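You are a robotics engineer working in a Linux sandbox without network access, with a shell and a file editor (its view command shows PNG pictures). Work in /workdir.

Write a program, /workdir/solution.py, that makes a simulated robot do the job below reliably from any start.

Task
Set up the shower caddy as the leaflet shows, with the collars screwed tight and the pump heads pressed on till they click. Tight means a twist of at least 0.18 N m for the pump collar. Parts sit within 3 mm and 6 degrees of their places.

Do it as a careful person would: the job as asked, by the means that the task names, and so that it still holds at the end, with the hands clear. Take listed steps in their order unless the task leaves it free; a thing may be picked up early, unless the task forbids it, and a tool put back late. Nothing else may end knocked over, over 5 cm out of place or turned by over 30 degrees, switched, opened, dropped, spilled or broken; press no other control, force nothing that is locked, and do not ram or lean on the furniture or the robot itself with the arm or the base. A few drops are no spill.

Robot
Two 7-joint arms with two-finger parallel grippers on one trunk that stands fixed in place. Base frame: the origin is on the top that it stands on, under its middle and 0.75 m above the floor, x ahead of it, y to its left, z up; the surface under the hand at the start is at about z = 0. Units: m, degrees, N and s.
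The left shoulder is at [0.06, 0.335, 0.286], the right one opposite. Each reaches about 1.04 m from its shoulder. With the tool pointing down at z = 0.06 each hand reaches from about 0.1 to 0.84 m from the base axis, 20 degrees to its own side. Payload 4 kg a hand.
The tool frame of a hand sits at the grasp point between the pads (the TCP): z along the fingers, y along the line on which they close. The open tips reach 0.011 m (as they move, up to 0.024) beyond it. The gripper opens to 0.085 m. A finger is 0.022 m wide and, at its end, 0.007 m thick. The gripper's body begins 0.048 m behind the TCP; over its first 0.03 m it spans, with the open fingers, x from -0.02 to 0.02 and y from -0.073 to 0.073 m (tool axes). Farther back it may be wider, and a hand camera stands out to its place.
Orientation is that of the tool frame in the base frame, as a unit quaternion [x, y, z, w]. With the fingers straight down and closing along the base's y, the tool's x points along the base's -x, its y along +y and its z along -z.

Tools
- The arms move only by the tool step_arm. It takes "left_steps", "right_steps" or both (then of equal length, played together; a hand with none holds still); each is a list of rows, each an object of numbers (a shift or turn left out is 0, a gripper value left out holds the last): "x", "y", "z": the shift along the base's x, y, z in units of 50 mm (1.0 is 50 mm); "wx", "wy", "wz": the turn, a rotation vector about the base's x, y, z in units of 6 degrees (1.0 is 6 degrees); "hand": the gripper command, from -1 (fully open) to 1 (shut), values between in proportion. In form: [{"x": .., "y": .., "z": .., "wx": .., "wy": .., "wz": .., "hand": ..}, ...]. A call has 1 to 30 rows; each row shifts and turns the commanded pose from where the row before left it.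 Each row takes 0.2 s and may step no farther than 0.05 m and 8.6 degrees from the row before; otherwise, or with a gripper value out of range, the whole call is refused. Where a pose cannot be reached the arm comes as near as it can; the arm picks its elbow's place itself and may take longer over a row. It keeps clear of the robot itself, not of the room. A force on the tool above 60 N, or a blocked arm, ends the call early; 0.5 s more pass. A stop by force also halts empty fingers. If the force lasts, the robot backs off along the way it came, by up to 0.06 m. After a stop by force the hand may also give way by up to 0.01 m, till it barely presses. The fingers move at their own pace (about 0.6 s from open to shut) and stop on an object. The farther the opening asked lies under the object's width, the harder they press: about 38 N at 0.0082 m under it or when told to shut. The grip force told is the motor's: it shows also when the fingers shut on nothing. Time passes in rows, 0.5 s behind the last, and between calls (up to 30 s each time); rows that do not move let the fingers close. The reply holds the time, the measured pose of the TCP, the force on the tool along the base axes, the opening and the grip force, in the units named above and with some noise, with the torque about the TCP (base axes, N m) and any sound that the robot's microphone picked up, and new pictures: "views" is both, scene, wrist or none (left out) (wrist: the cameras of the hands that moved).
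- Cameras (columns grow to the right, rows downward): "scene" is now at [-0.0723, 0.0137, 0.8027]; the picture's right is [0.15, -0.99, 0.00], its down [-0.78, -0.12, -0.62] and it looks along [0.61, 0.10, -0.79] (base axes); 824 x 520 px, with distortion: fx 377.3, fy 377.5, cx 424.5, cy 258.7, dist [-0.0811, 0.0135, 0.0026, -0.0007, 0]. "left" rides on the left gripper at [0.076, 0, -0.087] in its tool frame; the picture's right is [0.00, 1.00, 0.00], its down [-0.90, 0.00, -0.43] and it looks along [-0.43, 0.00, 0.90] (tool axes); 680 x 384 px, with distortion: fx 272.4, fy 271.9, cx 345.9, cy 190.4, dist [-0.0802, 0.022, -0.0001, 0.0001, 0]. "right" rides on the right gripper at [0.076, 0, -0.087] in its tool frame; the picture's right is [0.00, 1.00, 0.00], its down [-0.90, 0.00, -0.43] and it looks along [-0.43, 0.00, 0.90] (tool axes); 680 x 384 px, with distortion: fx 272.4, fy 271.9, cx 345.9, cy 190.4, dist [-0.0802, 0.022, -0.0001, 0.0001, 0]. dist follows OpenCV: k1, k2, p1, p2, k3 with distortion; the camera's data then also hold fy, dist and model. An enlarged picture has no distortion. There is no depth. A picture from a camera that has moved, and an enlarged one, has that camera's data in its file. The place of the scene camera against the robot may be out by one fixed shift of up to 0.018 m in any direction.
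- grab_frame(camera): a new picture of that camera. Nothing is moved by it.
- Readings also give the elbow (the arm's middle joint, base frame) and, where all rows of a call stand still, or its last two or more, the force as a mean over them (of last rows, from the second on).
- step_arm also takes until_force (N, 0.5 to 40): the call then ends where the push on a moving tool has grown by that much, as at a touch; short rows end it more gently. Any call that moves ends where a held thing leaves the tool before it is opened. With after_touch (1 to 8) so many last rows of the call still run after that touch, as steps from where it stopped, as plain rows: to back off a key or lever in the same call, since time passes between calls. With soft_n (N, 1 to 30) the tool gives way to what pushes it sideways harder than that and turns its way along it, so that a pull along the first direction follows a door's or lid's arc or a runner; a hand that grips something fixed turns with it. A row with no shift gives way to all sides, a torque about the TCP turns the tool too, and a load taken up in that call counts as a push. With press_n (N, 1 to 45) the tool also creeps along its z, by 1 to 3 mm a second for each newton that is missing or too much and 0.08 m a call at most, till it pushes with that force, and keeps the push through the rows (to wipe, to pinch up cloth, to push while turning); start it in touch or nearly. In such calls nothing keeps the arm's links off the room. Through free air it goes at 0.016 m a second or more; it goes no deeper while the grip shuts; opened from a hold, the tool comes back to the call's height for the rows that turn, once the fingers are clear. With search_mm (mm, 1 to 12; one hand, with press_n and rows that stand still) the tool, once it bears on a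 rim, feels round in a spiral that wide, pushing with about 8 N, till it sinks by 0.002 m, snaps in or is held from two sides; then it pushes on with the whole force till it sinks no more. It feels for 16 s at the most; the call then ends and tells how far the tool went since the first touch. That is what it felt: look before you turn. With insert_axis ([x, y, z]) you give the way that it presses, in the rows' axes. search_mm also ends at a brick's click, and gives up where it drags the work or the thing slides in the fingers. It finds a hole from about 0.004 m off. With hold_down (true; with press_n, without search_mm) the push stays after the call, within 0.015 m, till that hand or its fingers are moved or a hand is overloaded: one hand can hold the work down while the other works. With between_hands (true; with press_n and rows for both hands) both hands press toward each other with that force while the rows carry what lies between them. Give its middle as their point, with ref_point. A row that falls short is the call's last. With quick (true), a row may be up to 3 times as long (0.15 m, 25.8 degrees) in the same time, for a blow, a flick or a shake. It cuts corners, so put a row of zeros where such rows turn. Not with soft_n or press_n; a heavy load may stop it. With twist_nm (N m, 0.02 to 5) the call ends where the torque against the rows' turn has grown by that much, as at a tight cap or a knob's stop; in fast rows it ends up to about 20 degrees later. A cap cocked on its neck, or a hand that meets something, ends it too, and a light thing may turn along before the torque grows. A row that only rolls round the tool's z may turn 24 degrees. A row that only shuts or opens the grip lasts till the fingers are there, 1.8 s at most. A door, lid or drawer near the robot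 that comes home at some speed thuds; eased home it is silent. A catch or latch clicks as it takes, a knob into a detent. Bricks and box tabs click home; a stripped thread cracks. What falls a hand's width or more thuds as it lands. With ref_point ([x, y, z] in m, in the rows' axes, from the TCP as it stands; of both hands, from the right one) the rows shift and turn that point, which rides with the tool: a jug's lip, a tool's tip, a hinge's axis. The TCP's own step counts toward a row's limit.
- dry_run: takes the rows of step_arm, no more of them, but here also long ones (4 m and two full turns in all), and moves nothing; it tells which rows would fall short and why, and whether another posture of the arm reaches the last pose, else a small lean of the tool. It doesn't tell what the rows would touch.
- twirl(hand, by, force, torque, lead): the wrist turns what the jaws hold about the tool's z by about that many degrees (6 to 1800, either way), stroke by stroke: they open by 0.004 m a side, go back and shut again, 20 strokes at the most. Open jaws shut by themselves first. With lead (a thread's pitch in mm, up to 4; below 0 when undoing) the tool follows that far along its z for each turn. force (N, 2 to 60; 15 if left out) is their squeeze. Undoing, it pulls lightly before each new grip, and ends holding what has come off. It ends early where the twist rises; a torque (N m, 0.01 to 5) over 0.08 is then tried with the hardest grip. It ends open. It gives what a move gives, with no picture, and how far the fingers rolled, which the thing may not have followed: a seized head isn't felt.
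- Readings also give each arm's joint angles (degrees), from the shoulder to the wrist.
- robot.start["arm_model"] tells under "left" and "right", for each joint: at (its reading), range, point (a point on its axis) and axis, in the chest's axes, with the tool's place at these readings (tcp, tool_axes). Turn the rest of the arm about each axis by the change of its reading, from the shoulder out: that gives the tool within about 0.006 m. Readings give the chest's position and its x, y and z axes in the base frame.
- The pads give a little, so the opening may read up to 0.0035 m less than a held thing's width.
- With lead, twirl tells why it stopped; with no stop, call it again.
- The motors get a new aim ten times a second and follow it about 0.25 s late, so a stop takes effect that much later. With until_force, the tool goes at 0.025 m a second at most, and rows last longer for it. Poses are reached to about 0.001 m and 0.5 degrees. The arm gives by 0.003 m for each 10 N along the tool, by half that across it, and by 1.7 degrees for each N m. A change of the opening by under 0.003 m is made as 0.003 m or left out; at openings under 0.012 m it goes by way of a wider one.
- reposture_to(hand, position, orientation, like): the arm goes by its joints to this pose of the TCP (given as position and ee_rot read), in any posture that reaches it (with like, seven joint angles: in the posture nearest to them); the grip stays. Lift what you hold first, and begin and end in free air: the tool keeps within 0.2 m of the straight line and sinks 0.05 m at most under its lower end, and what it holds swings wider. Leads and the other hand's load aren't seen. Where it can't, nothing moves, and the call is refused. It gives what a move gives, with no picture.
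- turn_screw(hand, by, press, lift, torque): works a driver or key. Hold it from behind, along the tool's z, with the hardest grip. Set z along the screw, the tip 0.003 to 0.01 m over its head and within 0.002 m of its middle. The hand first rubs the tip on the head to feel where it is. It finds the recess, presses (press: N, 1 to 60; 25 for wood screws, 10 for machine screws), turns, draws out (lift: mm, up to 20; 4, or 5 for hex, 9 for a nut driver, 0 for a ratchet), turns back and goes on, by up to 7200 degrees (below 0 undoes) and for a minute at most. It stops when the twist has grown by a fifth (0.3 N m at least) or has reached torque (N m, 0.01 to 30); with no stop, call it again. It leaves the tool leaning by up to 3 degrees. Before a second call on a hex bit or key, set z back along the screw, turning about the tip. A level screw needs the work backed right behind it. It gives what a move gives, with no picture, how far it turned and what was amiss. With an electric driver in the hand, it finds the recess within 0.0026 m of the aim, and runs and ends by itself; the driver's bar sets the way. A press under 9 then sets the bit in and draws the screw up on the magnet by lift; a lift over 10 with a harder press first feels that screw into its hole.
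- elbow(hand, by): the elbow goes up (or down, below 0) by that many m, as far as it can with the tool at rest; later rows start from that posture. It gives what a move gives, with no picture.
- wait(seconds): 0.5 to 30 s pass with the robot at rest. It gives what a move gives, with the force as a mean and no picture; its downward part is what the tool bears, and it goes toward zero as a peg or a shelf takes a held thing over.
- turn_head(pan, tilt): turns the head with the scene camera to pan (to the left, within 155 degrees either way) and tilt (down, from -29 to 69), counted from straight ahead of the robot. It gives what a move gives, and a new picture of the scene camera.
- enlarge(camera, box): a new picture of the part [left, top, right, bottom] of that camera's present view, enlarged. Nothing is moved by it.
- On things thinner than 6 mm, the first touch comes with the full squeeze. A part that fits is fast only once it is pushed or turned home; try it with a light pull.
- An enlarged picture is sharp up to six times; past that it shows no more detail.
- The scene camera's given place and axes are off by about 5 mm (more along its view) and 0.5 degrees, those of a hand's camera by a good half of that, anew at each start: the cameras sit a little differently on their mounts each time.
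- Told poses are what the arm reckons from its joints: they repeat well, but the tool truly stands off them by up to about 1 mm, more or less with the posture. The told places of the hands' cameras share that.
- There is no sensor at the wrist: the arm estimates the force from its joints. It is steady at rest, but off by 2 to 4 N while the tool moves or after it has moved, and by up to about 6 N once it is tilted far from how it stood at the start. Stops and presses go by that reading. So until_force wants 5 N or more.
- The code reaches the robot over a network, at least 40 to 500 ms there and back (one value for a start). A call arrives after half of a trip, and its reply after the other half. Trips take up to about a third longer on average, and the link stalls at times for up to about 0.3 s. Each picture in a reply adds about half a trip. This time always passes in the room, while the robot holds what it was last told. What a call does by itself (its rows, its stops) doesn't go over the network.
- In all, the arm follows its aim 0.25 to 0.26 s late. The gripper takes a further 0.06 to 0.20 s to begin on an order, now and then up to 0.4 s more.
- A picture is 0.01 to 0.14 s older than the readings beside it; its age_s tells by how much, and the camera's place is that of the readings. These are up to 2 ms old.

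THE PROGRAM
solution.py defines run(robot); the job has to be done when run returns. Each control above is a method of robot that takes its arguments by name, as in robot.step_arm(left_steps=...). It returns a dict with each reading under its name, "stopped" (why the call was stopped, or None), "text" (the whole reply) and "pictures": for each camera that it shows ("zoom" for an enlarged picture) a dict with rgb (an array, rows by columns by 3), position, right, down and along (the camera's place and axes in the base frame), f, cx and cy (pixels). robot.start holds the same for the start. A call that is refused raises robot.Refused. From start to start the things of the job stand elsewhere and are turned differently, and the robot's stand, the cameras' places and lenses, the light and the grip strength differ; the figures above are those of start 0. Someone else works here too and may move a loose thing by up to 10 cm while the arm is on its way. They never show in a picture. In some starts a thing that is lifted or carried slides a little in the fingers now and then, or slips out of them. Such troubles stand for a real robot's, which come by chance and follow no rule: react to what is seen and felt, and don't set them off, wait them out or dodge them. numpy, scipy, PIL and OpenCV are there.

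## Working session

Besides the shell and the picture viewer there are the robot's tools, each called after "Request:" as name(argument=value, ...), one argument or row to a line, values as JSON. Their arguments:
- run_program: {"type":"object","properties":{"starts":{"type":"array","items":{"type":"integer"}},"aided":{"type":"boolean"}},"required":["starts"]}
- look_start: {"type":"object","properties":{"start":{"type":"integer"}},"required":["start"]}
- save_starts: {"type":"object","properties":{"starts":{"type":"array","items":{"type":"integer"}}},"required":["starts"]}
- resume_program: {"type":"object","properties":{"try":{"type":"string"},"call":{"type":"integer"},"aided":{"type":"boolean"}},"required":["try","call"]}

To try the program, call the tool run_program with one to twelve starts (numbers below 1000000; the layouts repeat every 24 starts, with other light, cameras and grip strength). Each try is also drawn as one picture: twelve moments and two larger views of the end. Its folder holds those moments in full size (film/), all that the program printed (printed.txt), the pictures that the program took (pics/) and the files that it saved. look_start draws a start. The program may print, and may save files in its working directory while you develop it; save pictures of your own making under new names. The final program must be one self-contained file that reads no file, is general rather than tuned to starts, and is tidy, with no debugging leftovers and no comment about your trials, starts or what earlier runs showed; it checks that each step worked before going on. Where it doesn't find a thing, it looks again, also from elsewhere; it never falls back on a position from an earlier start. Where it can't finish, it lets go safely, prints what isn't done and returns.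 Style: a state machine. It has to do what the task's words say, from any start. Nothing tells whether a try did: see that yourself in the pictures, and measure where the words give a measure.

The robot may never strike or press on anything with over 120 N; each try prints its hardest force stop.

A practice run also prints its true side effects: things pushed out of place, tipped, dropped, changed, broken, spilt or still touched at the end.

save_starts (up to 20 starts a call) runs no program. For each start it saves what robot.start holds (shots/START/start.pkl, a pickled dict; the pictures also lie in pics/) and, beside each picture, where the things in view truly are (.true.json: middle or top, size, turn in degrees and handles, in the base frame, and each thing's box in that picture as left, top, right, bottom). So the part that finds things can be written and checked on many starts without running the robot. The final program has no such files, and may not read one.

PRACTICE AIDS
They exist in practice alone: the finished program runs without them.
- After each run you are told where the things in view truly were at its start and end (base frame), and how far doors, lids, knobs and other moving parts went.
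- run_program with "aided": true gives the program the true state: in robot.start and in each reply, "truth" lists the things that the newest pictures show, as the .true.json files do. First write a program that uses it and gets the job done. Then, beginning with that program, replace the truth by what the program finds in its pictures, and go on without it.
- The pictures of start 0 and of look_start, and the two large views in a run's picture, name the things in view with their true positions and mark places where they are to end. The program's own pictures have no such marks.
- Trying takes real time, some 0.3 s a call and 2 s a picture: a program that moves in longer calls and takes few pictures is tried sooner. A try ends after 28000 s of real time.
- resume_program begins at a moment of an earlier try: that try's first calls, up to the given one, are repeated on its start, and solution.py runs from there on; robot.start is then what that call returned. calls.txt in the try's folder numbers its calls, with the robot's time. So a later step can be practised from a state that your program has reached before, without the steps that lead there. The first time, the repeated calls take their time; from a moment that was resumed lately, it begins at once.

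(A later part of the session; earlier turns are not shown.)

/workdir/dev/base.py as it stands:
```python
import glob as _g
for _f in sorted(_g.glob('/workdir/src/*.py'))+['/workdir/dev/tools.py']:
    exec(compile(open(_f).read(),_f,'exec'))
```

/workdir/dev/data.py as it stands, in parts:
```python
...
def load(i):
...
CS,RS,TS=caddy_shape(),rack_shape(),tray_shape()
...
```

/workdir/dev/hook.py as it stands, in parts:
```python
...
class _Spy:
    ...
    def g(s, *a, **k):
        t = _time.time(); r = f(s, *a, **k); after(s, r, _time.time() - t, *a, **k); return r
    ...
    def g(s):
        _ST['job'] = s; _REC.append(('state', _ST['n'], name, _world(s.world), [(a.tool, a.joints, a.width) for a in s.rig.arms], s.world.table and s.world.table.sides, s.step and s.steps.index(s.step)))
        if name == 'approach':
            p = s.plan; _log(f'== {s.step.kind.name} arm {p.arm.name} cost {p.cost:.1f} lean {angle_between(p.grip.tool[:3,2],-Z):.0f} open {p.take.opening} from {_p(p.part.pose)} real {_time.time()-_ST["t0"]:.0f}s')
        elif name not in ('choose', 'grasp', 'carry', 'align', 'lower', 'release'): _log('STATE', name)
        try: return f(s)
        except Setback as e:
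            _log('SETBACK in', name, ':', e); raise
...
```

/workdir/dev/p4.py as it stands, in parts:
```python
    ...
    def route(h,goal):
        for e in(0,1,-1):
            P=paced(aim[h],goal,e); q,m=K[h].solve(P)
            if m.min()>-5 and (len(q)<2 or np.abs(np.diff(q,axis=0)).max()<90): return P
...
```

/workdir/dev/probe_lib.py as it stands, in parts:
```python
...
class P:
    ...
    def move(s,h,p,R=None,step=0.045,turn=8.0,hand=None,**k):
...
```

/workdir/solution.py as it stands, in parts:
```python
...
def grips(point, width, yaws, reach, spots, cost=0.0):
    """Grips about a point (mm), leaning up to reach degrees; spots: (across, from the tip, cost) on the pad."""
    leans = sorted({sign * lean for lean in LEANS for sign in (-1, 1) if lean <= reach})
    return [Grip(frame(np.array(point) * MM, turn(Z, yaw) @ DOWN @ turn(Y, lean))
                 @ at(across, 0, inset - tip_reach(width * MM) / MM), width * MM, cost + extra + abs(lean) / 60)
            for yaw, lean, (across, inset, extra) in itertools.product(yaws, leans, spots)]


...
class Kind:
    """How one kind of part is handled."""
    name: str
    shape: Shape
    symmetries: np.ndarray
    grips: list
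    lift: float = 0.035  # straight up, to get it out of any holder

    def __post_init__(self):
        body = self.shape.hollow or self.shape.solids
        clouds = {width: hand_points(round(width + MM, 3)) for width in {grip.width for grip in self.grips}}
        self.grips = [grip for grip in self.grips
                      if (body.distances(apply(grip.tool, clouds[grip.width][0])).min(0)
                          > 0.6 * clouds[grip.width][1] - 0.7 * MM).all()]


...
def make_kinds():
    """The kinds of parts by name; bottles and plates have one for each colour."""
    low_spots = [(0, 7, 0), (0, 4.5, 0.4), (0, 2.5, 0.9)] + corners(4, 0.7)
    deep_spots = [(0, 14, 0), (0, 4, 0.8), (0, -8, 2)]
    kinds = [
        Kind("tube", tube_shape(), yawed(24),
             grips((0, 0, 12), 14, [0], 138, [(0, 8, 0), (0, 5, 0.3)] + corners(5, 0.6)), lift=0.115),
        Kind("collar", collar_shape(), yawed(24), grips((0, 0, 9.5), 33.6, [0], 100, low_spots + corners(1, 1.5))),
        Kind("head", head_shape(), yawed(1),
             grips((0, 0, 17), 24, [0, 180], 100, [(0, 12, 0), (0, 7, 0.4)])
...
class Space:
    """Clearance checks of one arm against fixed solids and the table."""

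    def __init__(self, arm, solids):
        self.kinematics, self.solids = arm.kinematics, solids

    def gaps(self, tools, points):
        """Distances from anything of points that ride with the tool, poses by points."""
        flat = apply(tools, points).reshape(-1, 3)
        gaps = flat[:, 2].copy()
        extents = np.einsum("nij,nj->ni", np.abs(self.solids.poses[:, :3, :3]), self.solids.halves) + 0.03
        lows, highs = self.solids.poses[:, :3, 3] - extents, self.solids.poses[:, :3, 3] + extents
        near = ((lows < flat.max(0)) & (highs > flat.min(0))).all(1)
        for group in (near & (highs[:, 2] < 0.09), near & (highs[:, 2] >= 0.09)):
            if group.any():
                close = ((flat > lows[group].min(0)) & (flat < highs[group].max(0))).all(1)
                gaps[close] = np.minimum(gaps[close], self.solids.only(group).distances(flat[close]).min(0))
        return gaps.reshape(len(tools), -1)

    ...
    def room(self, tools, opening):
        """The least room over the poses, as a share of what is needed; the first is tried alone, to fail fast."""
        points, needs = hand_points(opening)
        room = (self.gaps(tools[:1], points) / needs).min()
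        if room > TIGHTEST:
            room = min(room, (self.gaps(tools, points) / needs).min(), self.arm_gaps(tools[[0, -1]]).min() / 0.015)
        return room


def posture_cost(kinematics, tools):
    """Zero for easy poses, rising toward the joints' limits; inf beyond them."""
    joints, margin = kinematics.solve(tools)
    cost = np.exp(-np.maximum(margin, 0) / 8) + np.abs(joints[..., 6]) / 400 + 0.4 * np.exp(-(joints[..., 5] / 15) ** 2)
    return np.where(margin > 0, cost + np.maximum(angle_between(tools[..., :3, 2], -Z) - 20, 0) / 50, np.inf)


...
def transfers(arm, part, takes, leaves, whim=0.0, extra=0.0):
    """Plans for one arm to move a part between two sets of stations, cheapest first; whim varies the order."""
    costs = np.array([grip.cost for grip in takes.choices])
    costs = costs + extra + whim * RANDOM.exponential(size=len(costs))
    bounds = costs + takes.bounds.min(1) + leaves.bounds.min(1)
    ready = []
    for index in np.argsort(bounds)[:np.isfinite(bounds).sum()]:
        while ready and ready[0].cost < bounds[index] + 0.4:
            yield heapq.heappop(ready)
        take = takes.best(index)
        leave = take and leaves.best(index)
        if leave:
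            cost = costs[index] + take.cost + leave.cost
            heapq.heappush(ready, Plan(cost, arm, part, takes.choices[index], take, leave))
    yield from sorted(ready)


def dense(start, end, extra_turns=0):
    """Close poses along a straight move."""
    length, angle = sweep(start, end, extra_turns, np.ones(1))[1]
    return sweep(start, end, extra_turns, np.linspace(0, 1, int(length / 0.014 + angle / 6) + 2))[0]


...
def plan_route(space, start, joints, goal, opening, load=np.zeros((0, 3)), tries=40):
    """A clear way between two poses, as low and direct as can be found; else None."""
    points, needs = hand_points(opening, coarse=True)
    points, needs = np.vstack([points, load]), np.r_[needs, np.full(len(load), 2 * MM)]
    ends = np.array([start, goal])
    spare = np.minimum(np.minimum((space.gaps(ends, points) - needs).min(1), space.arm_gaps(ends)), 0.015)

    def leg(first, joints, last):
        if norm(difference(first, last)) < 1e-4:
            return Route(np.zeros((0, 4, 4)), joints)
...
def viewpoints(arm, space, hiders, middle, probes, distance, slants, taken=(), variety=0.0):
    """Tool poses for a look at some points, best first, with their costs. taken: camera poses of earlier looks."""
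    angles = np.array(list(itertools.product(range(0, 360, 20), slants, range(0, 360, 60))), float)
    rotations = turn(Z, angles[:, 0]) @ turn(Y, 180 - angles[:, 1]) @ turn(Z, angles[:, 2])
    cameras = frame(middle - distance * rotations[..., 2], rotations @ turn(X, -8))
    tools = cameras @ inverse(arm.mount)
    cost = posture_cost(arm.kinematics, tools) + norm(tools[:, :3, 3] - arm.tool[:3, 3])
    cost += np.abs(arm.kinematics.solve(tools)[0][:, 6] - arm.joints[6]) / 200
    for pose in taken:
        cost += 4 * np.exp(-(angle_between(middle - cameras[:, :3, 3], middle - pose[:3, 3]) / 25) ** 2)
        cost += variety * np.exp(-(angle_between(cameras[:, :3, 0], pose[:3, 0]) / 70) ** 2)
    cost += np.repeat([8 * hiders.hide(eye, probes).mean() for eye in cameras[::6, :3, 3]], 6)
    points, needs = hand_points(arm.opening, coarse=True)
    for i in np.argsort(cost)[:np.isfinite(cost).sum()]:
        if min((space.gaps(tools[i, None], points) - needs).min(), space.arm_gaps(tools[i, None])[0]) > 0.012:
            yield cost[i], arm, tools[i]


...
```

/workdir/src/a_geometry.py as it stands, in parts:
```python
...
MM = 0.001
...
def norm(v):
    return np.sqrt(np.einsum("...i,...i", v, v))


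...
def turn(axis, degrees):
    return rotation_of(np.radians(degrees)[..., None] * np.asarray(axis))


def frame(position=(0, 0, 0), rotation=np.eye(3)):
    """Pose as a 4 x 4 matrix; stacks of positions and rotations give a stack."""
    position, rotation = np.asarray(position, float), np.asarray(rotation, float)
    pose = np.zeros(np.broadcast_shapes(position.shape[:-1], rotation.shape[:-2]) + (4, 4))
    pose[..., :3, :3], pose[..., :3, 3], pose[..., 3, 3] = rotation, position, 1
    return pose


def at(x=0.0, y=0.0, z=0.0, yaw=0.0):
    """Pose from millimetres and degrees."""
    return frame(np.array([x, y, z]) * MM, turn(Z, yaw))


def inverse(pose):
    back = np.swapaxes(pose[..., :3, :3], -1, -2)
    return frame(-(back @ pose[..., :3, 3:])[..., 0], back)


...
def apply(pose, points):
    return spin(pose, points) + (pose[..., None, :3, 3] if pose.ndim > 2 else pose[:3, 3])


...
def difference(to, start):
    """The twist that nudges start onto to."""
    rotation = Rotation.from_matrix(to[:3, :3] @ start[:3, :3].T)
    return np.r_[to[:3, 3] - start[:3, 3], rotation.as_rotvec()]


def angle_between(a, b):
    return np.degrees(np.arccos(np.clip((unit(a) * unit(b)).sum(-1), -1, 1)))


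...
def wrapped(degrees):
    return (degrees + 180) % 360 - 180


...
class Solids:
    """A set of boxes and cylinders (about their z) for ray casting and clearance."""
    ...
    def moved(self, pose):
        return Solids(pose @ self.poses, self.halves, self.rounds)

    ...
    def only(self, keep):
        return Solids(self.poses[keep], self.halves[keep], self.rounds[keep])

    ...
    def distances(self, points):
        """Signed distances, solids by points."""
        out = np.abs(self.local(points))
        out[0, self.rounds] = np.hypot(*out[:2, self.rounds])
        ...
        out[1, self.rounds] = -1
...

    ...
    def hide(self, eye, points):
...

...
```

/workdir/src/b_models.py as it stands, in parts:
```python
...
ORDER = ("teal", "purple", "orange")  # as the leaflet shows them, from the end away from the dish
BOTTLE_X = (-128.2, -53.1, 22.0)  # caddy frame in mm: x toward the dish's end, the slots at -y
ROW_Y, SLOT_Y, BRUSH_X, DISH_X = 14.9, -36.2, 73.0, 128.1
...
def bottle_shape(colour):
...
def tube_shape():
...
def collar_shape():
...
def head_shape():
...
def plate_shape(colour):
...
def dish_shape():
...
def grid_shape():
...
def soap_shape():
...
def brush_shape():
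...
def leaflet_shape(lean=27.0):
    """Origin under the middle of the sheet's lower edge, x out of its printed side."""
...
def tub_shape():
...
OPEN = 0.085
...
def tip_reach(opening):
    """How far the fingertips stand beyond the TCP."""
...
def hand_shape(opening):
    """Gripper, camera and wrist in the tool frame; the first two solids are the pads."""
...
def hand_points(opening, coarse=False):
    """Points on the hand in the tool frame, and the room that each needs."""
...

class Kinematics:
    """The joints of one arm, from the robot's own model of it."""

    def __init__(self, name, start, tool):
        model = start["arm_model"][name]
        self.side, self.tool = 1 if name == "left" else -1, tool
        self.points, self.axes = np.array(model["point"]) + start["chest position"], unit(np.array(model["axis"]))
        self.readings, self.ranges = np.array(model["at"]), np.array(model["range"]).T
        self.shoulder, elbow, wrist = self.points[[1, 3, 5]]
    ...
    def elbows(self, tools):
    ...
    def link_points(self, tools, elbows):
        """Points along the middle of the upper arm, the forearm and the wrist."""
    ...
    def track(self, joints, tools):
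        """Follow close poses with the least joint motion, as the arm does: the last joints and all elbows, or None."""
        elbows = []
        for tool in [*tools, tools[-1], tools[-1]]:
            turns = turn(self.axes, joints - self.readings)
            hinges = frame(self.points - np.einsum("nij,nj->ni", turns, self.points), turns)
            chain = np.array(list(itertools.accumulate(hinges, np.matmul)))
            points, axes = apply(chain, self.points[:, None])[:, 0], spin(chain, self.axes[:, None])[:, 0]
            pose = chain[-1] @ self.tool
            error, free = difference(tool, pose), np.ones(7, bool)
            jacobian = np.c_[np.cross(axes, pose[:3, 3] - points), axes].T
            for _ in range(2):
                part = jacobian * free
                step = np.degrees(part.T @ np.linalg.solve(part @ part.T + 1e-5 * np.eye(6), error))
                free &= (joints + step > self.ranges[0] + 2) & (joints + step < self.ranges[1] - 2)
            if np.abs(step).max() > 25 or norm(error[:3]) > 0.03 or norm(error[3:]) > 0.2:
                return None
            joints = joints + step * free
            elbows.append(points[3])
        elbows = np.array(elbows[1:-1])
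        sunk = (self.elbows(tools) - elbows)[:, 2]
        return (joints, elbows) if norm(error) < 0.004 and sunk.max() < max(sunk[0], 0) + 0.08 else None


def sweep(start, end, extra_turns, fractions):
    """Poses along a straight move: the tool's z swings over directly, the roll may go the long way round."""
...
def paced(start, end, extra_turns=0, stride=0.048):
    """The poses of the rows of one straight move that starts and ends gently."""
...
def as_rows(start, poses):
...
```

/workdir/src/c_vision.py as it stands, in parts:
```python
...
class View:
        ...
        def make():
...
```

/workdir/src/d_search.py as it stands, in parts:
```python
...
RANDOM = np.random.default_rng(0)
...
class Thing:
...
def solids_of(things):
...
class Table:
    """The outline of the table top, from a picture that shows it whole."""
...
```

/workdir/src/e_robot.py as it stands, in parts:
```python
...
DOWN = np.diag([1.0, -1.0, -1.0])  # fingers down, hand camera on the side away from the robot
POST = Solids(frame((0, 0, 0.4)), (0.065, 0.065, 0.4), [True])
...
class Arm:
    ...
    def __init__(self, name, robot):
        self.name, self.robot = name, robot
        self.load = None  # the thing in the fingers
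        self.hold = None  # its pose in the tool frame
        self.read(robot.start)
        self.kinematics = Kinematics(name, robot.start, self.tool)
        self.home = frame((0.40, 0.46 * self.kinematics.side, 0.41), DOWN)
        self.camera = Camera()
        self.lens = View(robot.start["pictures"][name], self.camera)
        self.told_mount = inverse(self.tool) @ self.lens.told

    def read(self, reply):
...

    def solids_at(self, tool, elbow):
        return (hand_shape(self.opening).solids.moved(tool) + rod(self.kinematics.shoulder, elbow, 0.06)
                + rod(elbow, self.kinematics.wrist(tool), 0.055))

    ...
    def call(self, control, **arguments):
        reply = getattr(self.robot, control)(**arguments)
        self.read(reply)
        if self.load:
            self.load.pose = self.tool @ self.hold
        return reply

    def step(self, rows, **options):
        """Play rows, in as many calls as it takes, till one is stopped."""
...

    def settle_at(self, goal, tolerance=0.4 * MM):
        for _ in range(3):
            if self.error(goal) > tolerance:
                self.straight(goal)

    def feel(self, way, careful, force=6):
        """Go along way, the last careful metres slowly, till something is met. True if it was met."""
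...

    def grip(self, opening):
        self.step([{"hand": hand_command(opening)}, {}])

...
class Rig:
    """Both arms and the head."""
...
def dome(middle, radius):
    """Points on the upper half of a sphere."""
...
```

```bash
cd /workdir && cp -r src scratch/src_v1 && cat > src/f_planning.py <<'E'


# ------------------------------------------------------------------ planning

LEANS = (0, 8, 16, 20, 25, 33, 42, 51, 60, 70, 80, 90, 100, 110, 120, 130, 140, 152, 166, 180)
TIGHTEST = 0.6  # the least share of the room that each part of the hand should have
SHUT = 0.003  # the opening at which the fingertips serve as one


def yawed(count):
    return frame(rotation=turn(Z, np.arange(count) * 360 / count))


def backed(tools, by):
    return shifted(tools, -np.asarray(by)[..., None] * tools[..., :3, 2])


def raised(tools, by):
    return shifted(tools, np.asarray(by)[..., None] * Z)


@dataclass
class Grip:
    """One way to hold a part."""
    tool: np.ndarray  # in the part's frame
    width: float
    cost: float
    depth: float = 0.0  # how far the fingers reach past the part's nearest point


def grips(point, width, yaws, reach, spots, cost=0.0, axes=np.eye(3)):
    """Grips about a point (mm), leaning up to reach degrees; spots: (across, from the tip, cost) on the pad."""
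    leans = sorted({wrapped(sign * lean) for lean in LEANS for sign in (-1, 1) if lean <= reach})
    return [Grip(frame(np.array(point) * MM, axes @ turn(Z, yaw) @ DOWN @ turn(Y, lean))
                 @ at(across, 0, inset - tip_reach(width * MM) / MM), width * MM, cost + extra + min(abs(lean), 90) / 60)
            for yaw, lean, (across, inset, extra) in itertools.product(yaws, leans, spots)]


@dataclass
class Kind:
    """How one kind of part is handled."""
    name: str
    shape: Shape
    symmetries: np.ndarray
    grips: list  # those with which it may be put in its place
    pickups: list  # further ones, to take it as it lies and hand it over
    lift: float = 0.035  # straight up, to get it out of any holder

    def __post_init__(self):
        self.grips, self.pickups = self.fitting(self.grips), self.fitting(self.pickups)

    def fitting(self, candidates):
        """The grips in which only the pads touch the part."""
        body, kept = self.shape.hollow or self.shape.solids, []
        for grip in candidates:
            points, needs = hand_points(round(grip.width + MM, 3))
            near = points[:, 2] > -0.11
            if (body.distances(apply(grip.tool, points[near])).min(0) > 0.6 * needs[near] - 0.7 * MM).all():
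                cloud = apply(inverse(grip.tool), self.shape.cloud)
                grip.depth = tip_reach(grip.width) - cloud[np.abs(cloud[:, 0]) < 0.016, 2].min()
                kept.append(grip)
        return kept


def corners(inset, cost, across=5.5):
    return [(-across, inset, cost), (across, inset, cost)]


def make_kinds():
    """The kinds of parts by name; bottles and plates have one for each colour."""
    low = [(0, 7, 0), (0, 4.5, 0.4), (0, 2.5, 0.9)] + corners(4, 0.7)
    thin = [(0, 4, 0), (0, 2.5, 0.6)] + corners(3, 0.5) + corners(1, 1.2)
    deep = [(0, 14, 0), (0, 4, 0.8), (0, -8, 2)]
    on_end = turn(X, 90)  # makes the fingers close along the part's z

    def along(make, places):
        return [grip for place in places for grip in make(place)]

    kinds = [
        Kind("tube", tube_shape(), yawed(24),
             grips((0, 0, 12), 14, [0], 140, [(0, 8, 0), (0, 5, 0.3)] + corners(5, 0.6)),
             grips((0, 0, -19), 16.3, [0], 140, [(0, 5, 0)] + corners(3, 0.4)), lift=0.115),
        Kind("collar", collar_shape(), yawed(24),
             grips((0, 0, 9.5), 33.6, [0], 180, low + corners(1, 1.5)),
             grips((0, 0, 9.2), 18.5, [0, 180], 0, [(0, 10, 0), (0, 0, 0.3), (0, -6, 0.6)], 1.5, on_end)),
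        Kind("head", head_shape(), yawed(1),
             grips((0, 0, 17), 23.5, [0, 180], 100, [(0, 12, 0), (0, 7, 0.4), (0, 4, 1)])
             + grips((0, 0, 17), 23.5, [-25, 25, 155, 205], 42, [(0, 12, 0)], 0.5),
             grips((0, 0, 5), 19, [0, 180], 180, [(0, 4, 0)] + corners(3, 0.3))
             + grips((0, 0, 9.7), 19.4, [0, 180], 180, [(0, 6, 0), (0, 1, 0.4)], 0.5, on_end)
             + along(lambda roll: grips((19, 0, 15.8), 6, [0, 180], 51, corners(3, 0) + corners(1.5, 0.4), 1,
                                        turn(X, roll)), range(0, 360, 15))),
        Kind("dish", dish_shape(), yawed(2),
             along(lambda y: grips((0, y, 17), 58, [90], 60, low, abs(y) / 25), (-25, -12, 0, 12, 25))
             + grips((0, 40.5, 16), 4, [0, 180], 51, low, 2.5),
             along(lambda y: grips((0, y, 6), 58, [90], 180, low[:2], 0.5), (-28, 0, 28))
             + grips((27, 0, 16), 4, [90, -90], 51, low[:2], 2)),
        Kind("grid", grid_shape(), yawed(2),
             along(lambda y: grips((0, y, 12.5), 57.7, [90], 60, thin, abs(y) / 25), (-25, -12, 0, 12, 25)),
             along(lambda y: grips((0, y, 10.5), 57.7, [90], 180, thin, 0.5), (-30, 0, 30))),
        Kind("soap", soap_shape(), np.concatenate([yawed(2), yawed(2) @ at(z=22) @ frame(rotation=DOWN)]),
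             grips((0, 0, 11), 44, [90], 100, low) + grips((0, 0, 11), 70, [0], 100, low, 0.8),
             along(lambda y: grips((0, y, 11), 44, [90], 180, low[:1]), (-22, 22))
             + along(lambda y: grips((0, y, 11), 22, [0], 180, low[:1], 0.5, on_end), (-20, 0, 20))),
        Kind("brush", brush_shape(), yawed(2),
             grips((0, 0, 74), 32, [0], 140, [(0, 10, 0), (0, 5, 0.4), (0, 0, 1)])
             + grips((0, 0, 45), 32, [0], 140, [(0, 4, 1)]) + grips((0, 0, 83), 11, [90], 100, [(0, 5, 0)], 1.5),
             grips((0, 0, 18), 32, [0], 180, [(0, 4, 0)]) + grips((0, 0, 30), 21, [90], 180, [(0, 4, 0)], 2)),
    ]
    for colour in ORDER:
        kinds.append(Kind(
            colour + " bottle", bottle_shape(colour), yawed(4),
            along(lambda z: grips((0, 0, z), 50, [0], 140, deep, abs(z - 76) / 45), (84, 76, 62, 45, 20))
            + grips((0, 0, 105), 25.2, [0, 22, 45, 68], 100, [(0, 7, 0)] + corners(6, 0), 2), []))
        kinds.append(Kind(
            colour + " plate", plate_shape(colour), yawed(2),
            grips((0, 0, 25), 50, [90], 140, [(0, 8, 0), (0, 4, 0.6), (0, 1, 2)] + corners(7, 0.4) + corners(6, 0.9, 7.5)),
            grips((0, 0, 29), 3.7, [0], 60, [(0, 5, 0)], 0.5) + grips((0, 0, 8), 50, [90], 180, [(0, 4, 0), (0, 1, 1)])
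            + grips((0, 0, 17), 34, [0, 180], 25, [(0, 1, 1)] + corners(0, 1.2), 0, on_end)))
    return {kind.name: kind for kind in kinds}


class Space:
    """Clearance checks of one arm against fixed solids and the table."""

    def __init__(self, arm, solids):
        self.arm, self.kinematics, self.solids = arm, arm.kinematics, solids

    def __add__(self, solids):
        return Space(self.arm, self.solids + solids)

    def gaps(self, tools, points):
        """Distances from anything of points that ride with the tool, poses by points."""
        flat = apply(tools, points).reshape(-1, 3)
        gaps = flat[:, 2].copy()
        extents = np.einsum("nij,nj->ni", np.abs(self.solids.poses[:, :3, :3]), self.solids.halves) + 0.03
        lows, highs = self.solids.poses[:, :3, 3] - extents, self.solids.poses[:, :3, 3] + extents
        near = ((lows < flat.max(0)) & (highs > flat.min(0))).all(1)
        for group in (near & (highs[:, 2] < 0.09), near & (highs[:, 2] >= 0.09)):
            if group.any():
                close = ((flat > lows[group].min(0)) & (flat < highs[group].max(0))).all(1)
                gaps[close] = np.minimum(gaps[close], self.solids.only(group).distances(flat[close]).min(0))
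        return gaps.reshape(len(tools), -1)

    def arm_gaps(self, tools, elbows=None):
        points = self.kinematics.link_points(tools, self.kinematics.elbows(tools) if elbows is None else elbows)
        flat = points.reshape(-1, 3)
        gaps = np.minimum(self.solids.distances(flat).min(0, initial=1), flat[:, 2])
        return gaps.reshape(len(tools), -1).min(1) - 0.055

    def room(self, tools, opening):
        """The least room over the poses, as a share of what is needed; the first is tried alone, to fail fast."""
        points, needs = hand_points(round(opening, 3))
        room = (self.gaps(tools[:1], points) / needs).min()
        if room > TIGHTEST:
            room = min(room, (self.gaps(tools, points) / needs).min(), self.arm_gaps(tools[[0, -1]]).min() / 0.015)
        return room


def posture_cost(kinematics, tools):
    """Zero for easy poses, rising toward the joints' limits; inf beyond them."""
    joints, margin = kinematics.solve(tools)
    cost = np.exp(-np.maximum(margin, 0) / 8) + np.abs(joints[..., 6]) / 400 + 0.4 * np.exp(-(joints[..., 5] / 15) ** 2)
    return np.where(margin > 0, cost + np.maximum(angle_between(tools[..., :3, 2], -Z) - 20, 0) / 50, np.inf)


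def crowding(room):
    return 2.5 * np.exp(1.8 * (TIGHTEST - room)) if room > TIGHTEST else np.inf


@dataclass(order=True)
class Station:
    """Where an arm takes or leaves a part."""
    cost: float
    arm: Arm = field(compare=False)
    grip: Grip = field(compare=False)
    tool: np.ndarray = field(compare=False)
    opening: float = field(compare=False)  # to come or go with
    back: float = field(compare=False)  # the straight way along the fingers without the part
    rise: float = field(compare=False)  # the straight way up or down with it

    @property
    def clear(self):
        return backed(self.tool, self.back)

    @property
    def above(self):
        return raised(self.tool, self.rise)


@dataclass(order=True)
class Plan:
    """One arm's move of a part; after a hand-over, then is the other arm's."""
    cost: float
    part: Thing = field(compare=False)
    grasp: np.ndarray = field(compare=False)  # the tool in the part's frame
    take: Station = field(compare=False)
    leave: Station = field(compare=False)
    then: "Plan" = field(compare=False, default=None)

    @property
    def arm(self):
        return self.take.arm

    @property
    def goal(self):
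        return self.leave.tool @ inverse(self.grasp)


class Stations:
    """All the tool poses for some grips on a part at some poses, checked for room when they are asked for."""

    def __init__(self, space, choices, poses, rise, margin):
        self.space, self.choices, self.rise = space, choices, rise
        self.tools = poses @ np.array([grip.tool for grip in choices])[:, None]
        self.backs = np.array([grip.depth + margin for grip in choices])
        self.bounds = sum(posture_cost(space.kinematics, tools) for tools in
                          (self.tools, backed(self.tools, self.backs[:, None]), raised(self.tools, rise))) / 3
        self.bounds += np.array([[grip.cost / 2] for grip in choices])
        self.best = functools.lru_cache(maxsize=None)(self.cheapest)

    def checked(self, index, variant):
        """The station for one grip and pose with the best opening, or None if there is no room."""
        space, grip, tool, back = self.space, self.choices[index], self.tools[index, variant], self.backs[index]
        shut = space.room(raised(tool, np.linspace(0, self.rise, 4)), grip.width)
        best, least = None, np.inf
        for extra, cost in ((0.016, 0), (0.009, 0.4), (0.005, 1.3)) if shut > TIGHTEST else ():
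            opening = round(min(grip.width + extra, OPEN), 3)
            room = min(shut, space.room(backed(tool, back * np.linspace(0, 1, 5) ** 1.5), opening))
            if cost + crowding(room) < least:
                best, least = opening, cost + crowding(room)
            if room > 0.9 * min(shut, 2):
                break
        if best is None:
            return None
        eye = (backed(tool, back / 2) @ space.arm.mount)[:3, 3]
        hidden = space.solids.hide(eye, dome(apply(tool, tip_reach(grip.width) * Z) + 0.005 * Z, 0.018)).mean()
        return Station(self.bounds[index, variant] + least + 1.5 * hidden, space.arm, grip, tool, best, back, self.rise)

    def cheapest(self, index):
        best = None
        for variant in np.argsort(self.bounds[index]):
            if self.bounds[index, variant] >= (best.cost - 0.25 if best else np.inf):
                break
            best = min(filter(None, (best, self.checked(index, variant))), default=None)
        return best

    def each_grip(self):
        return sorted(filter(None, map(self.best, range(len(self.choices)))))

    def each_pose(self):
        return sorted(filter(None, (self.checked(*where) for where in np.argwhere(np.isfinite(self.bounds)))))


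def transfers(part, takes, leaves, whim=0.0, extra=0.0):
    """Plans for one arm to move a part between two sets of stations, cheapest first; whim varies the order."""
    count = len(leaves.choices)
    extras = extra + whim * RANDOM.exponential(size=count)
    bounds = extras + takes.bounds[:count].min(1) + leaves.bounds.min(1)
    ready = []
    for index in np.argsort(bounds)[:np.isfinite(bounds).sum()]:
        while ready and ready[0].cost < bounds[index] + 0.4:
            yield heapq.heappop(ready)
        take = takes.best(index)
        leave = take and leaves.best(index)
        if leave:
            cost = extras[index] + take.cost + leave.cost
            heapq.heappush(ready, Plan(cost, part, inverse(part.pose) @ take.tool, take, leave))
    yield from sorted(ready)


def in_air(station, tool):
    """A station like the given one, for a hand-over."""
    opening = round(min(station.grip.width + 0.012, OPEN), 3)
    return Station(0, station.arm, station.grip, tool, opening, station.grip.depth + 0.025, 0)


def mutual_room(first, second):
    """The room that each of two hands on one part has, coming or going past the other, less 2 mm for errors."""
    rooms = []
    for one, other in ((first, second), (second, first)):
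        solids = hand_shape(round(other.grip.width, 3)).solids.moved(other.tool)
        for opening, by in ((one.grip.width, 0), (one.opening, 0), (one.opening, 0.015), (one.opening, one.back)):
            points, needs = hand_points(round(opening, 3))
            rooms.append(((solids.distances(apply(backed(one.tool, by), points)).min(0) - 2 * MM) / needs).min())
            if rooms[-1] < TIGHTEST:
                return 0
    return min(rooms)


def hand_overs(part, kind, takes, leaves, spaces, whim=0.0):
    """Plans in which one arm takes the part and the other puts it in its place."""
    symmetries = kind.symmetries[::max(len(kind.symmetries) // 8, 1)]
    grasps = np.reshape([symmetries @ leave.grip.tool for leave in leaves], (-1, 4, 4))
    leaves = [leave for leave in leaves for _ in symmetries]
    probes = np.array([apply(grasp, hand_probes(leave.grip.width)) for grasp, leave in zip(grasps, leaves)])
    pairs = []
    for take in takes if leaves else ():
        grasp = inverse(part.pose) @ take.tool
        solids = hand_shape(round(take.grip.width, 3)).solids.moved(grasp)
        gaps = solids.distances(probes.reshape(-1, 3)).min(0).reshape(len(probes), -1).min(1)
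        pairs += [(take.cost + leaves[i].cost + 3 * np.exp(-gaps[i] / 0.008) + whim * RANDOM.exponential(),
                   take, in_air(take, grasp), in_air(leaves[i], grasps[i]), leaves[i])
                  for i in np.argsort(-gaps)[:min((gaps > 0.005).sum(), 12)] if leaves[i].arm is not take.arm]
    for cost, take, give, receive, leave in sorted(pairs, key=lambda pair: pair[0])[:600]:
        if mutual_room(give, receive) > TIGHTEST:
            place = meeting_place(give, receive, spaces)
            if place is not None:
                then = Plan(cost, part, receive.tool, in_air(leave, place @ receive.tool), leave)
                yield Plan(cost, part, give.tool, take, in_air(take, place @ give.tool), then)


def meeting_place(give, receive, spaces):
    """A pose of the part in the air at which both arms hold it with ease, or None."""
    places = frame(RANDOM.uniform((0.3, -0.2, 0.18), (0.65, 0.2, 0.34), (2000, 3)),
                   Rotation.random(2000, RANDOM).as_matrix())
    cost = 2 * places[:, 2, 3] + sum(posture_cost(hand.arm.kinematics, places @ tool) / 2
                                     for hand in (give, receive) for tool in (hand.tool, hand.clear))
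    for place in places[np.argsort(cost)[:min(np.isfinite(cost).sum(), 25)]]:
        if all(spaces[one.arm].room(place @ np.array([one.tool, one.clear]), one.opening) > 2
               and Space(one.arm, other.arm.solids_at(place @ other.tool)).arm_gaps((place @ one.tool)[None]) > 0.04
               for one, other in ((give, receive), (receive, give))):
            return place
    return None


def dense(start, end, extra_turns=0):
    """Close poses along a straight move."""
    length, angle = sweep(start, end, extra_turns, np.ones(1))[1]
    return sweep(start, end, extra_turns, np.linspace(0, 1, int(length / 0.014 + angle / 6) + 2))[0]


@dataclass
class Route:
    poses: np.ndarray  # one for each row
    joints: np.ndarray  # at its end


def plan_route(space, start, joints, goal, opening, load=np.zeros((0, 3)), tries=40):
    """A clear way between two poses, as low and direct as can be found; else None."""
    points, needs = hand_points(round(opening, 3), coarse=True)
    points, needs = np.vstack([points, load]), np.r_[needs, np.full(len(load), 2 * MM)]
    ends = np.array([start, goal])
    spare = np.minimum(np.minimum((space.gaps(ends, points) - needs).min(1), space.arm_gaps(ends)), 0.015)

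    def leg(first, joints, last):
        change = difference(first, last)
        if norm(change) < 1e-4:
            return Route(np.zeros((0, 4, 4)), joints)
        plumb = norm(np.delete(change, 2)) < 1e-4
        for extra_turns in (0, -np.sign(joints[6]) * space.kinematics.side):
            tools = dense(first, last, extra_turns)
            away = np.array([norm(apply(tools, points[::40]) - apply(end, points[::40])).mean(1) for end in ends])
            wanted = np.minimum((spare[:, None] - 2 * MM + 0.15 * away).min(0), 0 if plumb and not extra_turns else 0.015)
            if len(tools) > 80 or any(((space.gaps(tools[i:i + 8], points) - needs).min(1) < wanted[i:i + 8]).any()
                                      for i in range(0, len(tools), 8)):
                return None
            tracked = space.kinematics.track(joints, tools)
            if tracked:
                clear = (space.arm_gaps(tools, tracked[1]) > wanted).all()
                return Route(paced(first, last, extra_turns), tracked[0]) if clear else None
        return None

    def up_to(pose, height):
        return raised(pose, max(height - pose[2, 3], 0))

    def detours():
        yield []
        for height in np.arange(min(start[2, 3], goal[2, 3]) + 0.02, 0.46, 0.03):
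            yield [up_to(start, height), up_to(goal, height)]
        for _ in range(tries):
            vias = [up_to(backed(end, RANDOM.uniform(0, 0.1) * RANDOM.integers(2)), RANDOM.uniform(0.05, 0.4))
                    for end in ends]
            middle = (start[:3, 3] + goal[:3, 3]) / 2 + RANDOM.normal(size=3) * 0.1
            level = frame(middle, turn(Z, RANDOM.uniform(0, 360)) @ DOWN)
            yield vias[:1] + [up_to(level, RANDOM.uniform(0.15, 0.4))] * int(RANDOM.integers(2)) + vias[1:]

    for vias in detours():
        stops, legs = [start, *vias, goal], [Route(np.zeros((0, 4, 4)), joints)]
        for first, last in zip(stops, stops[1:]):
            legs.append(leg(first, legs[-1].joints, last))
            if legs[-1] is None:
                break
        else:
            return Route(np.concatenate([route.poses for route in legs]), legs[-1].joints)
    return None


def rehearse(plan, spaces, giver=Solids()):
    """Whether the arms get through the whole plan from where they are."""
    arm, take, leave, shape = plan.arm, plan.take, plan.leave, plan.part.shape
    space, joints = spaces[arm], arm.joints
    if not arm.load:
        crowded = space + giver + shape.solids.moved(take.tool @ inverse(plan.grasp))
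        way = plan_route(crowded, arm.tool, joints, take.clear, take.opening)
        lifted = way and arm.kinematics.track(
            way.joints, np.concatenate([dense(take.clear, take.tool), dense(take.tool, take.above)]))
        if not lifted:
            return False
        joints = lifted[0]
    way = plan_route(space, take.above, joints, leave.above, take.grip.width, apply(inverse(plan.grasp), shape.cloud))
    done = way and arm.kinematics.track(
        way.joints, np.concatenate([dense(leave.above, leave.tool), dense(leave.tool, leave.clear)]))
    return bool(done) and (not plan.then or rehearse(plan.then, spaces, arm.solids_at(leave.tool)))


def drags(part, kind, spaces, table):
    """Ways to slide a part that can't be taken to where it can, under the fingertips: arm, first and last pose."""
    cloud, middle = apply(part.pose, part.shape.cloud), part.middle
    close = cloud[norm((cloud - middle)[:, :2]) < 0.016]
    tip = np.r_[middle[:2], close[:, 2].max()]
    angles = np.array(list(itertools.product(range(0, 360, 20), (-50, -35, -20, 0, 20, 35, 50))), float)
    tools = backed(frame(tip, turn(Z, angles[:, 0]) @ DOWN @ turn(Y, angles[:, 1])), tip_reach(SHUT))
    tools = raised(tools, 0.011 * np.abs(np.sin(np.radians(angles[:, 1]))))
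    shifts = np.concatenate([length * yawed(16)[:, :3, 0] for length in (0.025, 0.045, 0.08)])
    order = norm((middle + shifts)[:, :2] - (0.45, 0)) + 0.8 * norm(shifts) + RANDOM.uniform(0, 0.01, len(shifts))
    for shift, space in itertools.product(shifts[np.argsort(order)], spaces.values()):
        gaps = space.gaps(frame(np.linspace(0, 1, 6)[:, None] * shift), cloud[cloud[:, 2] > cloud[:, 2].min() + 5 * MM])
        if gaps.min() < min(gaps[0].min() - MM, 3 * MM) or table.inset(middle + shift) < part.shape.radius:
            continue
        takes = Stations(space, kind.grips + kind.pickups, shifted(part.pose, shift) @ kind.symmetries, kind.lift, 0.018)
        if not any(takes.best(index) for index in np.argsort(takes.bounds.min(1))[:60]):
            continue
        cost = sum(posture_cost(space.kinematics, raised(ends, by))
                   for ends in (tools, shifted(tools, shift)) for by in (0, 0.025))
        for tool in tools[np.argsort(cost)[:min(np.isfinite(cost).sum(), 12)]]:
            if space.room(np.array([tool, shifted(tool, shift / 2), shifted(tool, shift)]), SHUT) > 1:
                yield space.arm, tool, shifted(tool, shift)


def viewpoints(arm, space, hiders, middle, probes, distance, slants, taken=(), variety=0.0):
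    """Tool poses for a look at some points, best first, with their costs. taken: camera poses of earlier looks."""
    angles = np.array(list(itertools.product(range(0, 360, 20), slants, range(0, 360, 60))), float)
    rotations = turn(Z, angles[:, 0]) @ turn(Y, 180 - angles[:, 1]) @ turn(Z, angles[:, 2])
    cameras = frame(middle - distance * rotations[..., 2], rotations @ turn(X, -8))
    tools = cameras @ inverse(arm.mount)
    cost = posture_cost(arm.kinematics, tools) + norm(tools[:, :3, 3] - arm.tool[:3, 3])
    cost += np.abs(arm.kinematics.solve(tools)[0][:, 6] - arm.joints[6]) / 200
    for pose in taken:
        cost += 4 * np.exp(-(angle_between(middle - cameras[:, :3, 3], middle - pose[:3, 3]) / 25) ** 2)
        cost += variety * np.exp(-(angle_between(cameras[:, :3, 0], pose[:3, 0]) / 70) ** 2)
    cost += np.repeat([8 * hiders.hide(eye, probes).mean() for eye in cameras[::6, :3, 3]], 6)
    points, needs = hand_points(arm.opening, coarse=True)
    for i in np.argsort(cost)[:np.isfinite(cost).sum()]:
        if min((space.gaps(tools[i, None], points) - needs).min(), space.arm_gaps(tools[i, None])[0]) > 0.012:
            yield cost[i], arm, tools[i]
E
python3 - <<'E'
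p='/workdir/src/b_models.py'; s=open(p).read()
s=s.replace('''class Kinematics:''','''def hand_probes(opening):
    """A few points of the hand, for a first rough check."""
    half, tip = opening / 2 + 0.004, tip_reach(opening)
    corners = [(0.011, half, tip), (0.011, half, tip - 0.02), (0.014, half + 0.022, tip - 0.05), (0.02, 0.02, -0.048),
               (0.014, 0.06, -0.075), (0.03, 0.045, -0.08)]
    mirrored = np.array(corners)[:, None] * np.array(list(itertools.product((-1, 1), (-1, 1), [1])))
    return np.vstack([mirrored.reshape(-1, 3), (0.097, 0, -0.084), (0.062, 0, -0.084), (-0.052, 0, -0.085)])


class Kinematics:''')
open(p,'w').write(s)
p='/workdir/src/e_robot.py'; s=open(p).read()
s=s.replace('''    def solids_at(self, tool, elbow):
        return''','''    def solids_at(self, tool, elbow=None):
        elbow = self.kinematics.elbows(tool) if elbow is None else elbow
        return''')
s=s.replace('''        self.read(robot.start)
        self.kinematics''','''        self.heard = ""  # the sounds during its calls
        self.read(robot.start)
        self.kinematics''')
s=s.replace('''        self.read(reply)
        if self.load:''','''        self.read(reply)
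        self.heard += " ".join(line for line in reply["text"].splitlines() if line.startswith("heard"))
        if self.load:''')
a=s.index('    def settle_at'); b=s.index('    def grip(self')
s=s[:a]+'''    def feel(self, goal, axis, force=6):
        """Line up with a pose along an axis and go there slowly. True if something was met on the way."""
        length = max((goal - self.tool)[:3, 3] @ axis, MM)
        left = np.r_[np.arange(0, min(length, 0.03), 0.003), np.arange(0.03, length, 0.005)][::-1]
        poses = shifted(goal, -left[:, None] * axis)
        reply = self.step(as_rows(self.tool, [*paced(self.tool, poses[0], stride=0.01), *poses[1:]]), until_force=force)
        return bool(reply["stopped"])

    def push_down(self, force, seconds, **options):
        self.step([{} for _ in range(round(seconds / 0.2))], press_n=force, insert_axis=[0, 0, -1], **options)

'''+s[b:]
open(p,'w').write(s)
E
cat > dev/t4.py <<'E'
exec(open('/workdir/dev/data.py').read())
t0=time.time(); K=make_kinds()
class FR:
    def __init__(s,i): s.start=pickle.load(open(f'/workdir/shots/{i}/start.pkl','rb'))
F=8
seats=[(f'{c} bottle',at(x,ROW_Y,F),.031) for c,x in zip(ORDER,BOTTLE_X)]+[('tube',at(x,ROW_Y,F+111.4),.108) for x in BOTTLE_X]+[('collar',at(x,ROW_Y,114.7),.048) for x in BOTTLE_X]+[('head',at(x,ROW_Y,144.5,-90),.019) for x in BOTTLE_X]+[(f'{c} plate',at(x,SLOT_Y,18),.021) for c,x in zip(ORDER,BOTTLE_X)]+[('dish',at(DISH_X,0,22),.017),('grid',at(DISH_X,0,37),.016),('soap',at(DISH_X,0,52),.012),('brush',at(BRUSH_X,ROW_Y,F),.031)]
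def scene(i):
    rig=Rig(FR(i))
    for a in rig.arms: a.tool=a.home; a.joints=a.kinematics.solve(a.home)[0]
    A=pickle.load(open(f'/workdir/scratch/all{i}.pkl','rb'))
    names=['caddy','rack','tray','leaflet','tub']+['tube']*3+['head']*3+['teal plate','orange plate','purple plate']+[c+' bottle' for c in ORDER]+['soap','dish','grid','brush']+['collar']*3
    sh=dict(caddy=CS,rack=RS,tray=TS,leaflet=leaflet_shape(),tub=tub_shape())
    tab=Table.__new__(Table); tab.sides=pickle.load(open('/workdir/scratch/fix.pkl','rb'))[i][2]
    return rig,[Thing(n,sh.get(n) or K[n].shape,None,p) for n,(_,p) in zip(names,A)],tab
L=lambda g:int(round(angle_between(g.tool[:3,2],-Z)))
def solve(rig,TH,tab,t,seat,entry,verbose=False):
    S=solids_of(o for o in TH if o is not t)+POST; k=K[t.name]; n=t.name; t0=time.time()
    SP={a:Space(a,S) for a in rig.arms}
    ST={a:(Stations(SP[a],k.grips+k.pickups,t.pose@k.symmetries,k.lift,.018),Stations(SP[a],k.grips,TH[0].pose@seat@k.symmetries,entry,.008)) for a in rig.arms}
    nb=0
    for p in itertools.islice(heapq.merge(*(transfers(t,*ST[a]) for a in rig.arms)),10):
        if rehearse(p,SP): return f' {n}:{p.arm.name[0]}{p.cost:.1f}/{L(p.take.grip)}'+'!'*nb if p.cost>6 or nb>1 or verbose else ''
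        nb+=1
    T,Lv=([s for a in rig.arms for s in ST[a][j].each_grip()] for j in (0,1)); nh=0
    for p in itertools.islice(hand_overs(t,k,T,Lv,SP),12):
        if rehearse(p,SP): return f' {n}:HAND {p.arm.name[0]}{p.cost:.1f}/{L(p.take.grip)}w{p.take.grip.width*1000:.0f}>{L(p.leave.grip if 0 else p.then.leave.grip)}'+'!'*nh+f'({time.time()-t0:.0f}s)'
        nh+=1
    msg=f'\n   {n}:NONE{nb},{nh}(t{angle_between(t.pose[:3,2],Z):.0f} {t.middle[:2]})'
    for a in rig.arms:
        for lab,st in zip(('take','leave'),(T,Lv)):
            ok=sorted({L(s.grip) for s in st if s.arm is a}); msg+=f' {a.name[0]}-{lab}{ok and (ok[0],ok[-1])}'
    d=next(drags(t,k,SP,tab),None)
    return msg+(f' DRAG {d[0].name} {(d[2]-d[1])[:2,3]}' if d else ' nodrag')+f'({time.time()-t0:.0f}s)'
if 't4' in sys.argv[0]:
  for i in map(int,sys.argv[1:]):
    rig,TH,tab=scene(i); done=set(); msg=''; t0=time.time()
    for n,seat,entry in seats:
        t=[t for t in TH if t.name==n and t not in done][0]
        msg+=solve(rig,TH,tab,t,seat,entry)
        t.pose=TH[0].pose@seat; done.add(t)
    print(i,msg,round(time.time()-t0),flush=True)
E
export OMP_NUM_THREADS=1 OPENBLAS_NUM_THREADS=1; mv src/g_world.py src/h_job.py scratch/
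(python3 dev/t4.py 0 1 3 5 6 7 8 9 10 11 > scratch/a.txt 2>&1 &) ; python3 dev/t4.py 12 15 16 17 18 19 21 23 > scratch/b.txt 2>&1; sleep 25; mv scratch/g_world.py scratch/h_job.py src/; cat scratch/a.txt scratch/b.txt
```

```text
0 
   orange bottle:NONE0,0(t90 [ 0.8   -0.492]) l-take[] l-leave(0, 90) r-take[] r-leave(0, 80) DRAG right [0.    0.025](3s) 11
1  collar:HAND l2.3/180w34>0(11s) 15
3  brush:r3.6/20!! 5
5  brush:l2.6/8!!! 9
6  7
7  6
8  purple bottle:HAND r3.8/110w50>8(5s) 11
9  brush:l3.4/42!!!! 4
10  teal plate:HAND r3.1/0w4>80(4s) 11
11 
   teal plate:NONE0,0(t0 [ 0.48  -0.295]) l-take(8, 51) l-leave[] r-take(0, 60) r-leave[] DRAG left [0.   0.08](2s) purple plate:r3.6/20!! orange plate:r1.9/20!! 11
12  teal bottle:HAND r3.6/100w50>42(3s) 10
15  orange bottle:HAND r3.6/110w50>8(4s) collar:l5.7/16!!!!!
   grid:NONE0,0(t0 [ 0.841 -0.162]) l-take[] l-leave(0, 60) r-take[] r-leave(0, 60) DRAG right [-0.074 -0.031](2s) 13
16  brush:l2.3/8!!! 6
17 
   teal plate:NONE0,0(t0 [ 0.69  -0.223]) l-take(25, 51) l-leave(20, 51) r-take(0, 51) r-leave[] DRAG left [-0.057  0.057](2s) purple plate:HAND r3.9/8w4>80(3s) orange plate:HAND r3.6/0w4>80(2s) 11
18  8
19  teal bottle:r6.3/42 teal plate:r4.4/20!! 11
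21  dish:r4.1/16!!!!! 11
23  orange bottle:HAND r2.6/90w50>20(6s) 12
```

```bash
cd /workdir && export OMP_NUM_THREADS=1 OPENBLAS_NUM_THREADS=1 && python3 - <<'E'
p='src/f_planning.py'; s=open(p).read()
a=s.index('            grips((0, 0, 25), 50, [90], 140'); b=s.index('            + grips((0, 0, 17), 34')
s=s[:a]+'''            along(lambda z: grips((0, 0, z), 50, [90], 140, [(0, 7, 0), (0, 3.5, 0.6), (0, 1, 2)] + corners(6, 0.4)
                                  + corners(4, 1, 7.5), abs(z - 25) / 7), (18, 25, 31)),
            grips((0, 0, 30), 3.7, [0], 60, [(0, 3, 0)], 0.5) + grips((0, 0, 8), 50, [90], 180, [(0, 4, 0), (0, 1, 1)])
'''+s[b:]
s=s.replace("LEANS = (0, 8, 16, 20,","LEANS = (0, 7, 13, 17, 21,")
open(p,'w').write(s)
E
sed -i 's/at(x,SLOT_Y,18),.021/at(x,SLOT_Y,23),.016/' dev/t4.py; sed -i 's/src\/\*.py/src\/[a-f]*.py/' dev/base.py; cat dev/base.py
(python3 dev/t4.py 6 8 10 11 > scratch/a.txt 2>&1 &) ; python3 dev/t4.py 17 19 21 23 > scratch/b.txt 2>&1; sleep 8; cat scratch/a.txt scratch/b.txt
```

```text
import glob as _g
for _f in sorted(_g.glob('/workdir/src/[a-f]*.py'))+['/workdir/dev/tools.py']:
    exec(compile(open(_f).read(),_f,'exec'))
6  8
8  purple bottle:HAND l3.7/100w50>13(5s) 11
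10  teal plate:HAND r2.9/0w4>80(14s) 22
11  teal plate:r5.4/13!!!!!!!
   purple plate:NONE10,0(t0 [ 0.48  -0.445]) l-take(42, 51) l-leave(13, 51) r-take(0, 60) r-leave(13, 21) DRAG left [-0.031  0.074](12s) orange plate:HAND r4.1/25w4>70(11s) 37
17 
   teal plate:NONE0,0(t0 [ 0.69  -0.223]) l-take(21, 51) l-leave(13, 51) r-take(0, 70) r-leave[] DRAG left [-0.057  0.057](6s) purple plate:HAND r3.8/13w4>80(8s) orange plate:HAND r3.4/0w4>80(14s) 32
19  teal bottle:r6.3/42 collar:l6.6/7 12
21  collar:l2.9/25!!!!!! dish:r3.8/33!! 12
23  orange bottle:HAND r2.6/90w50>21(6s) 14
```

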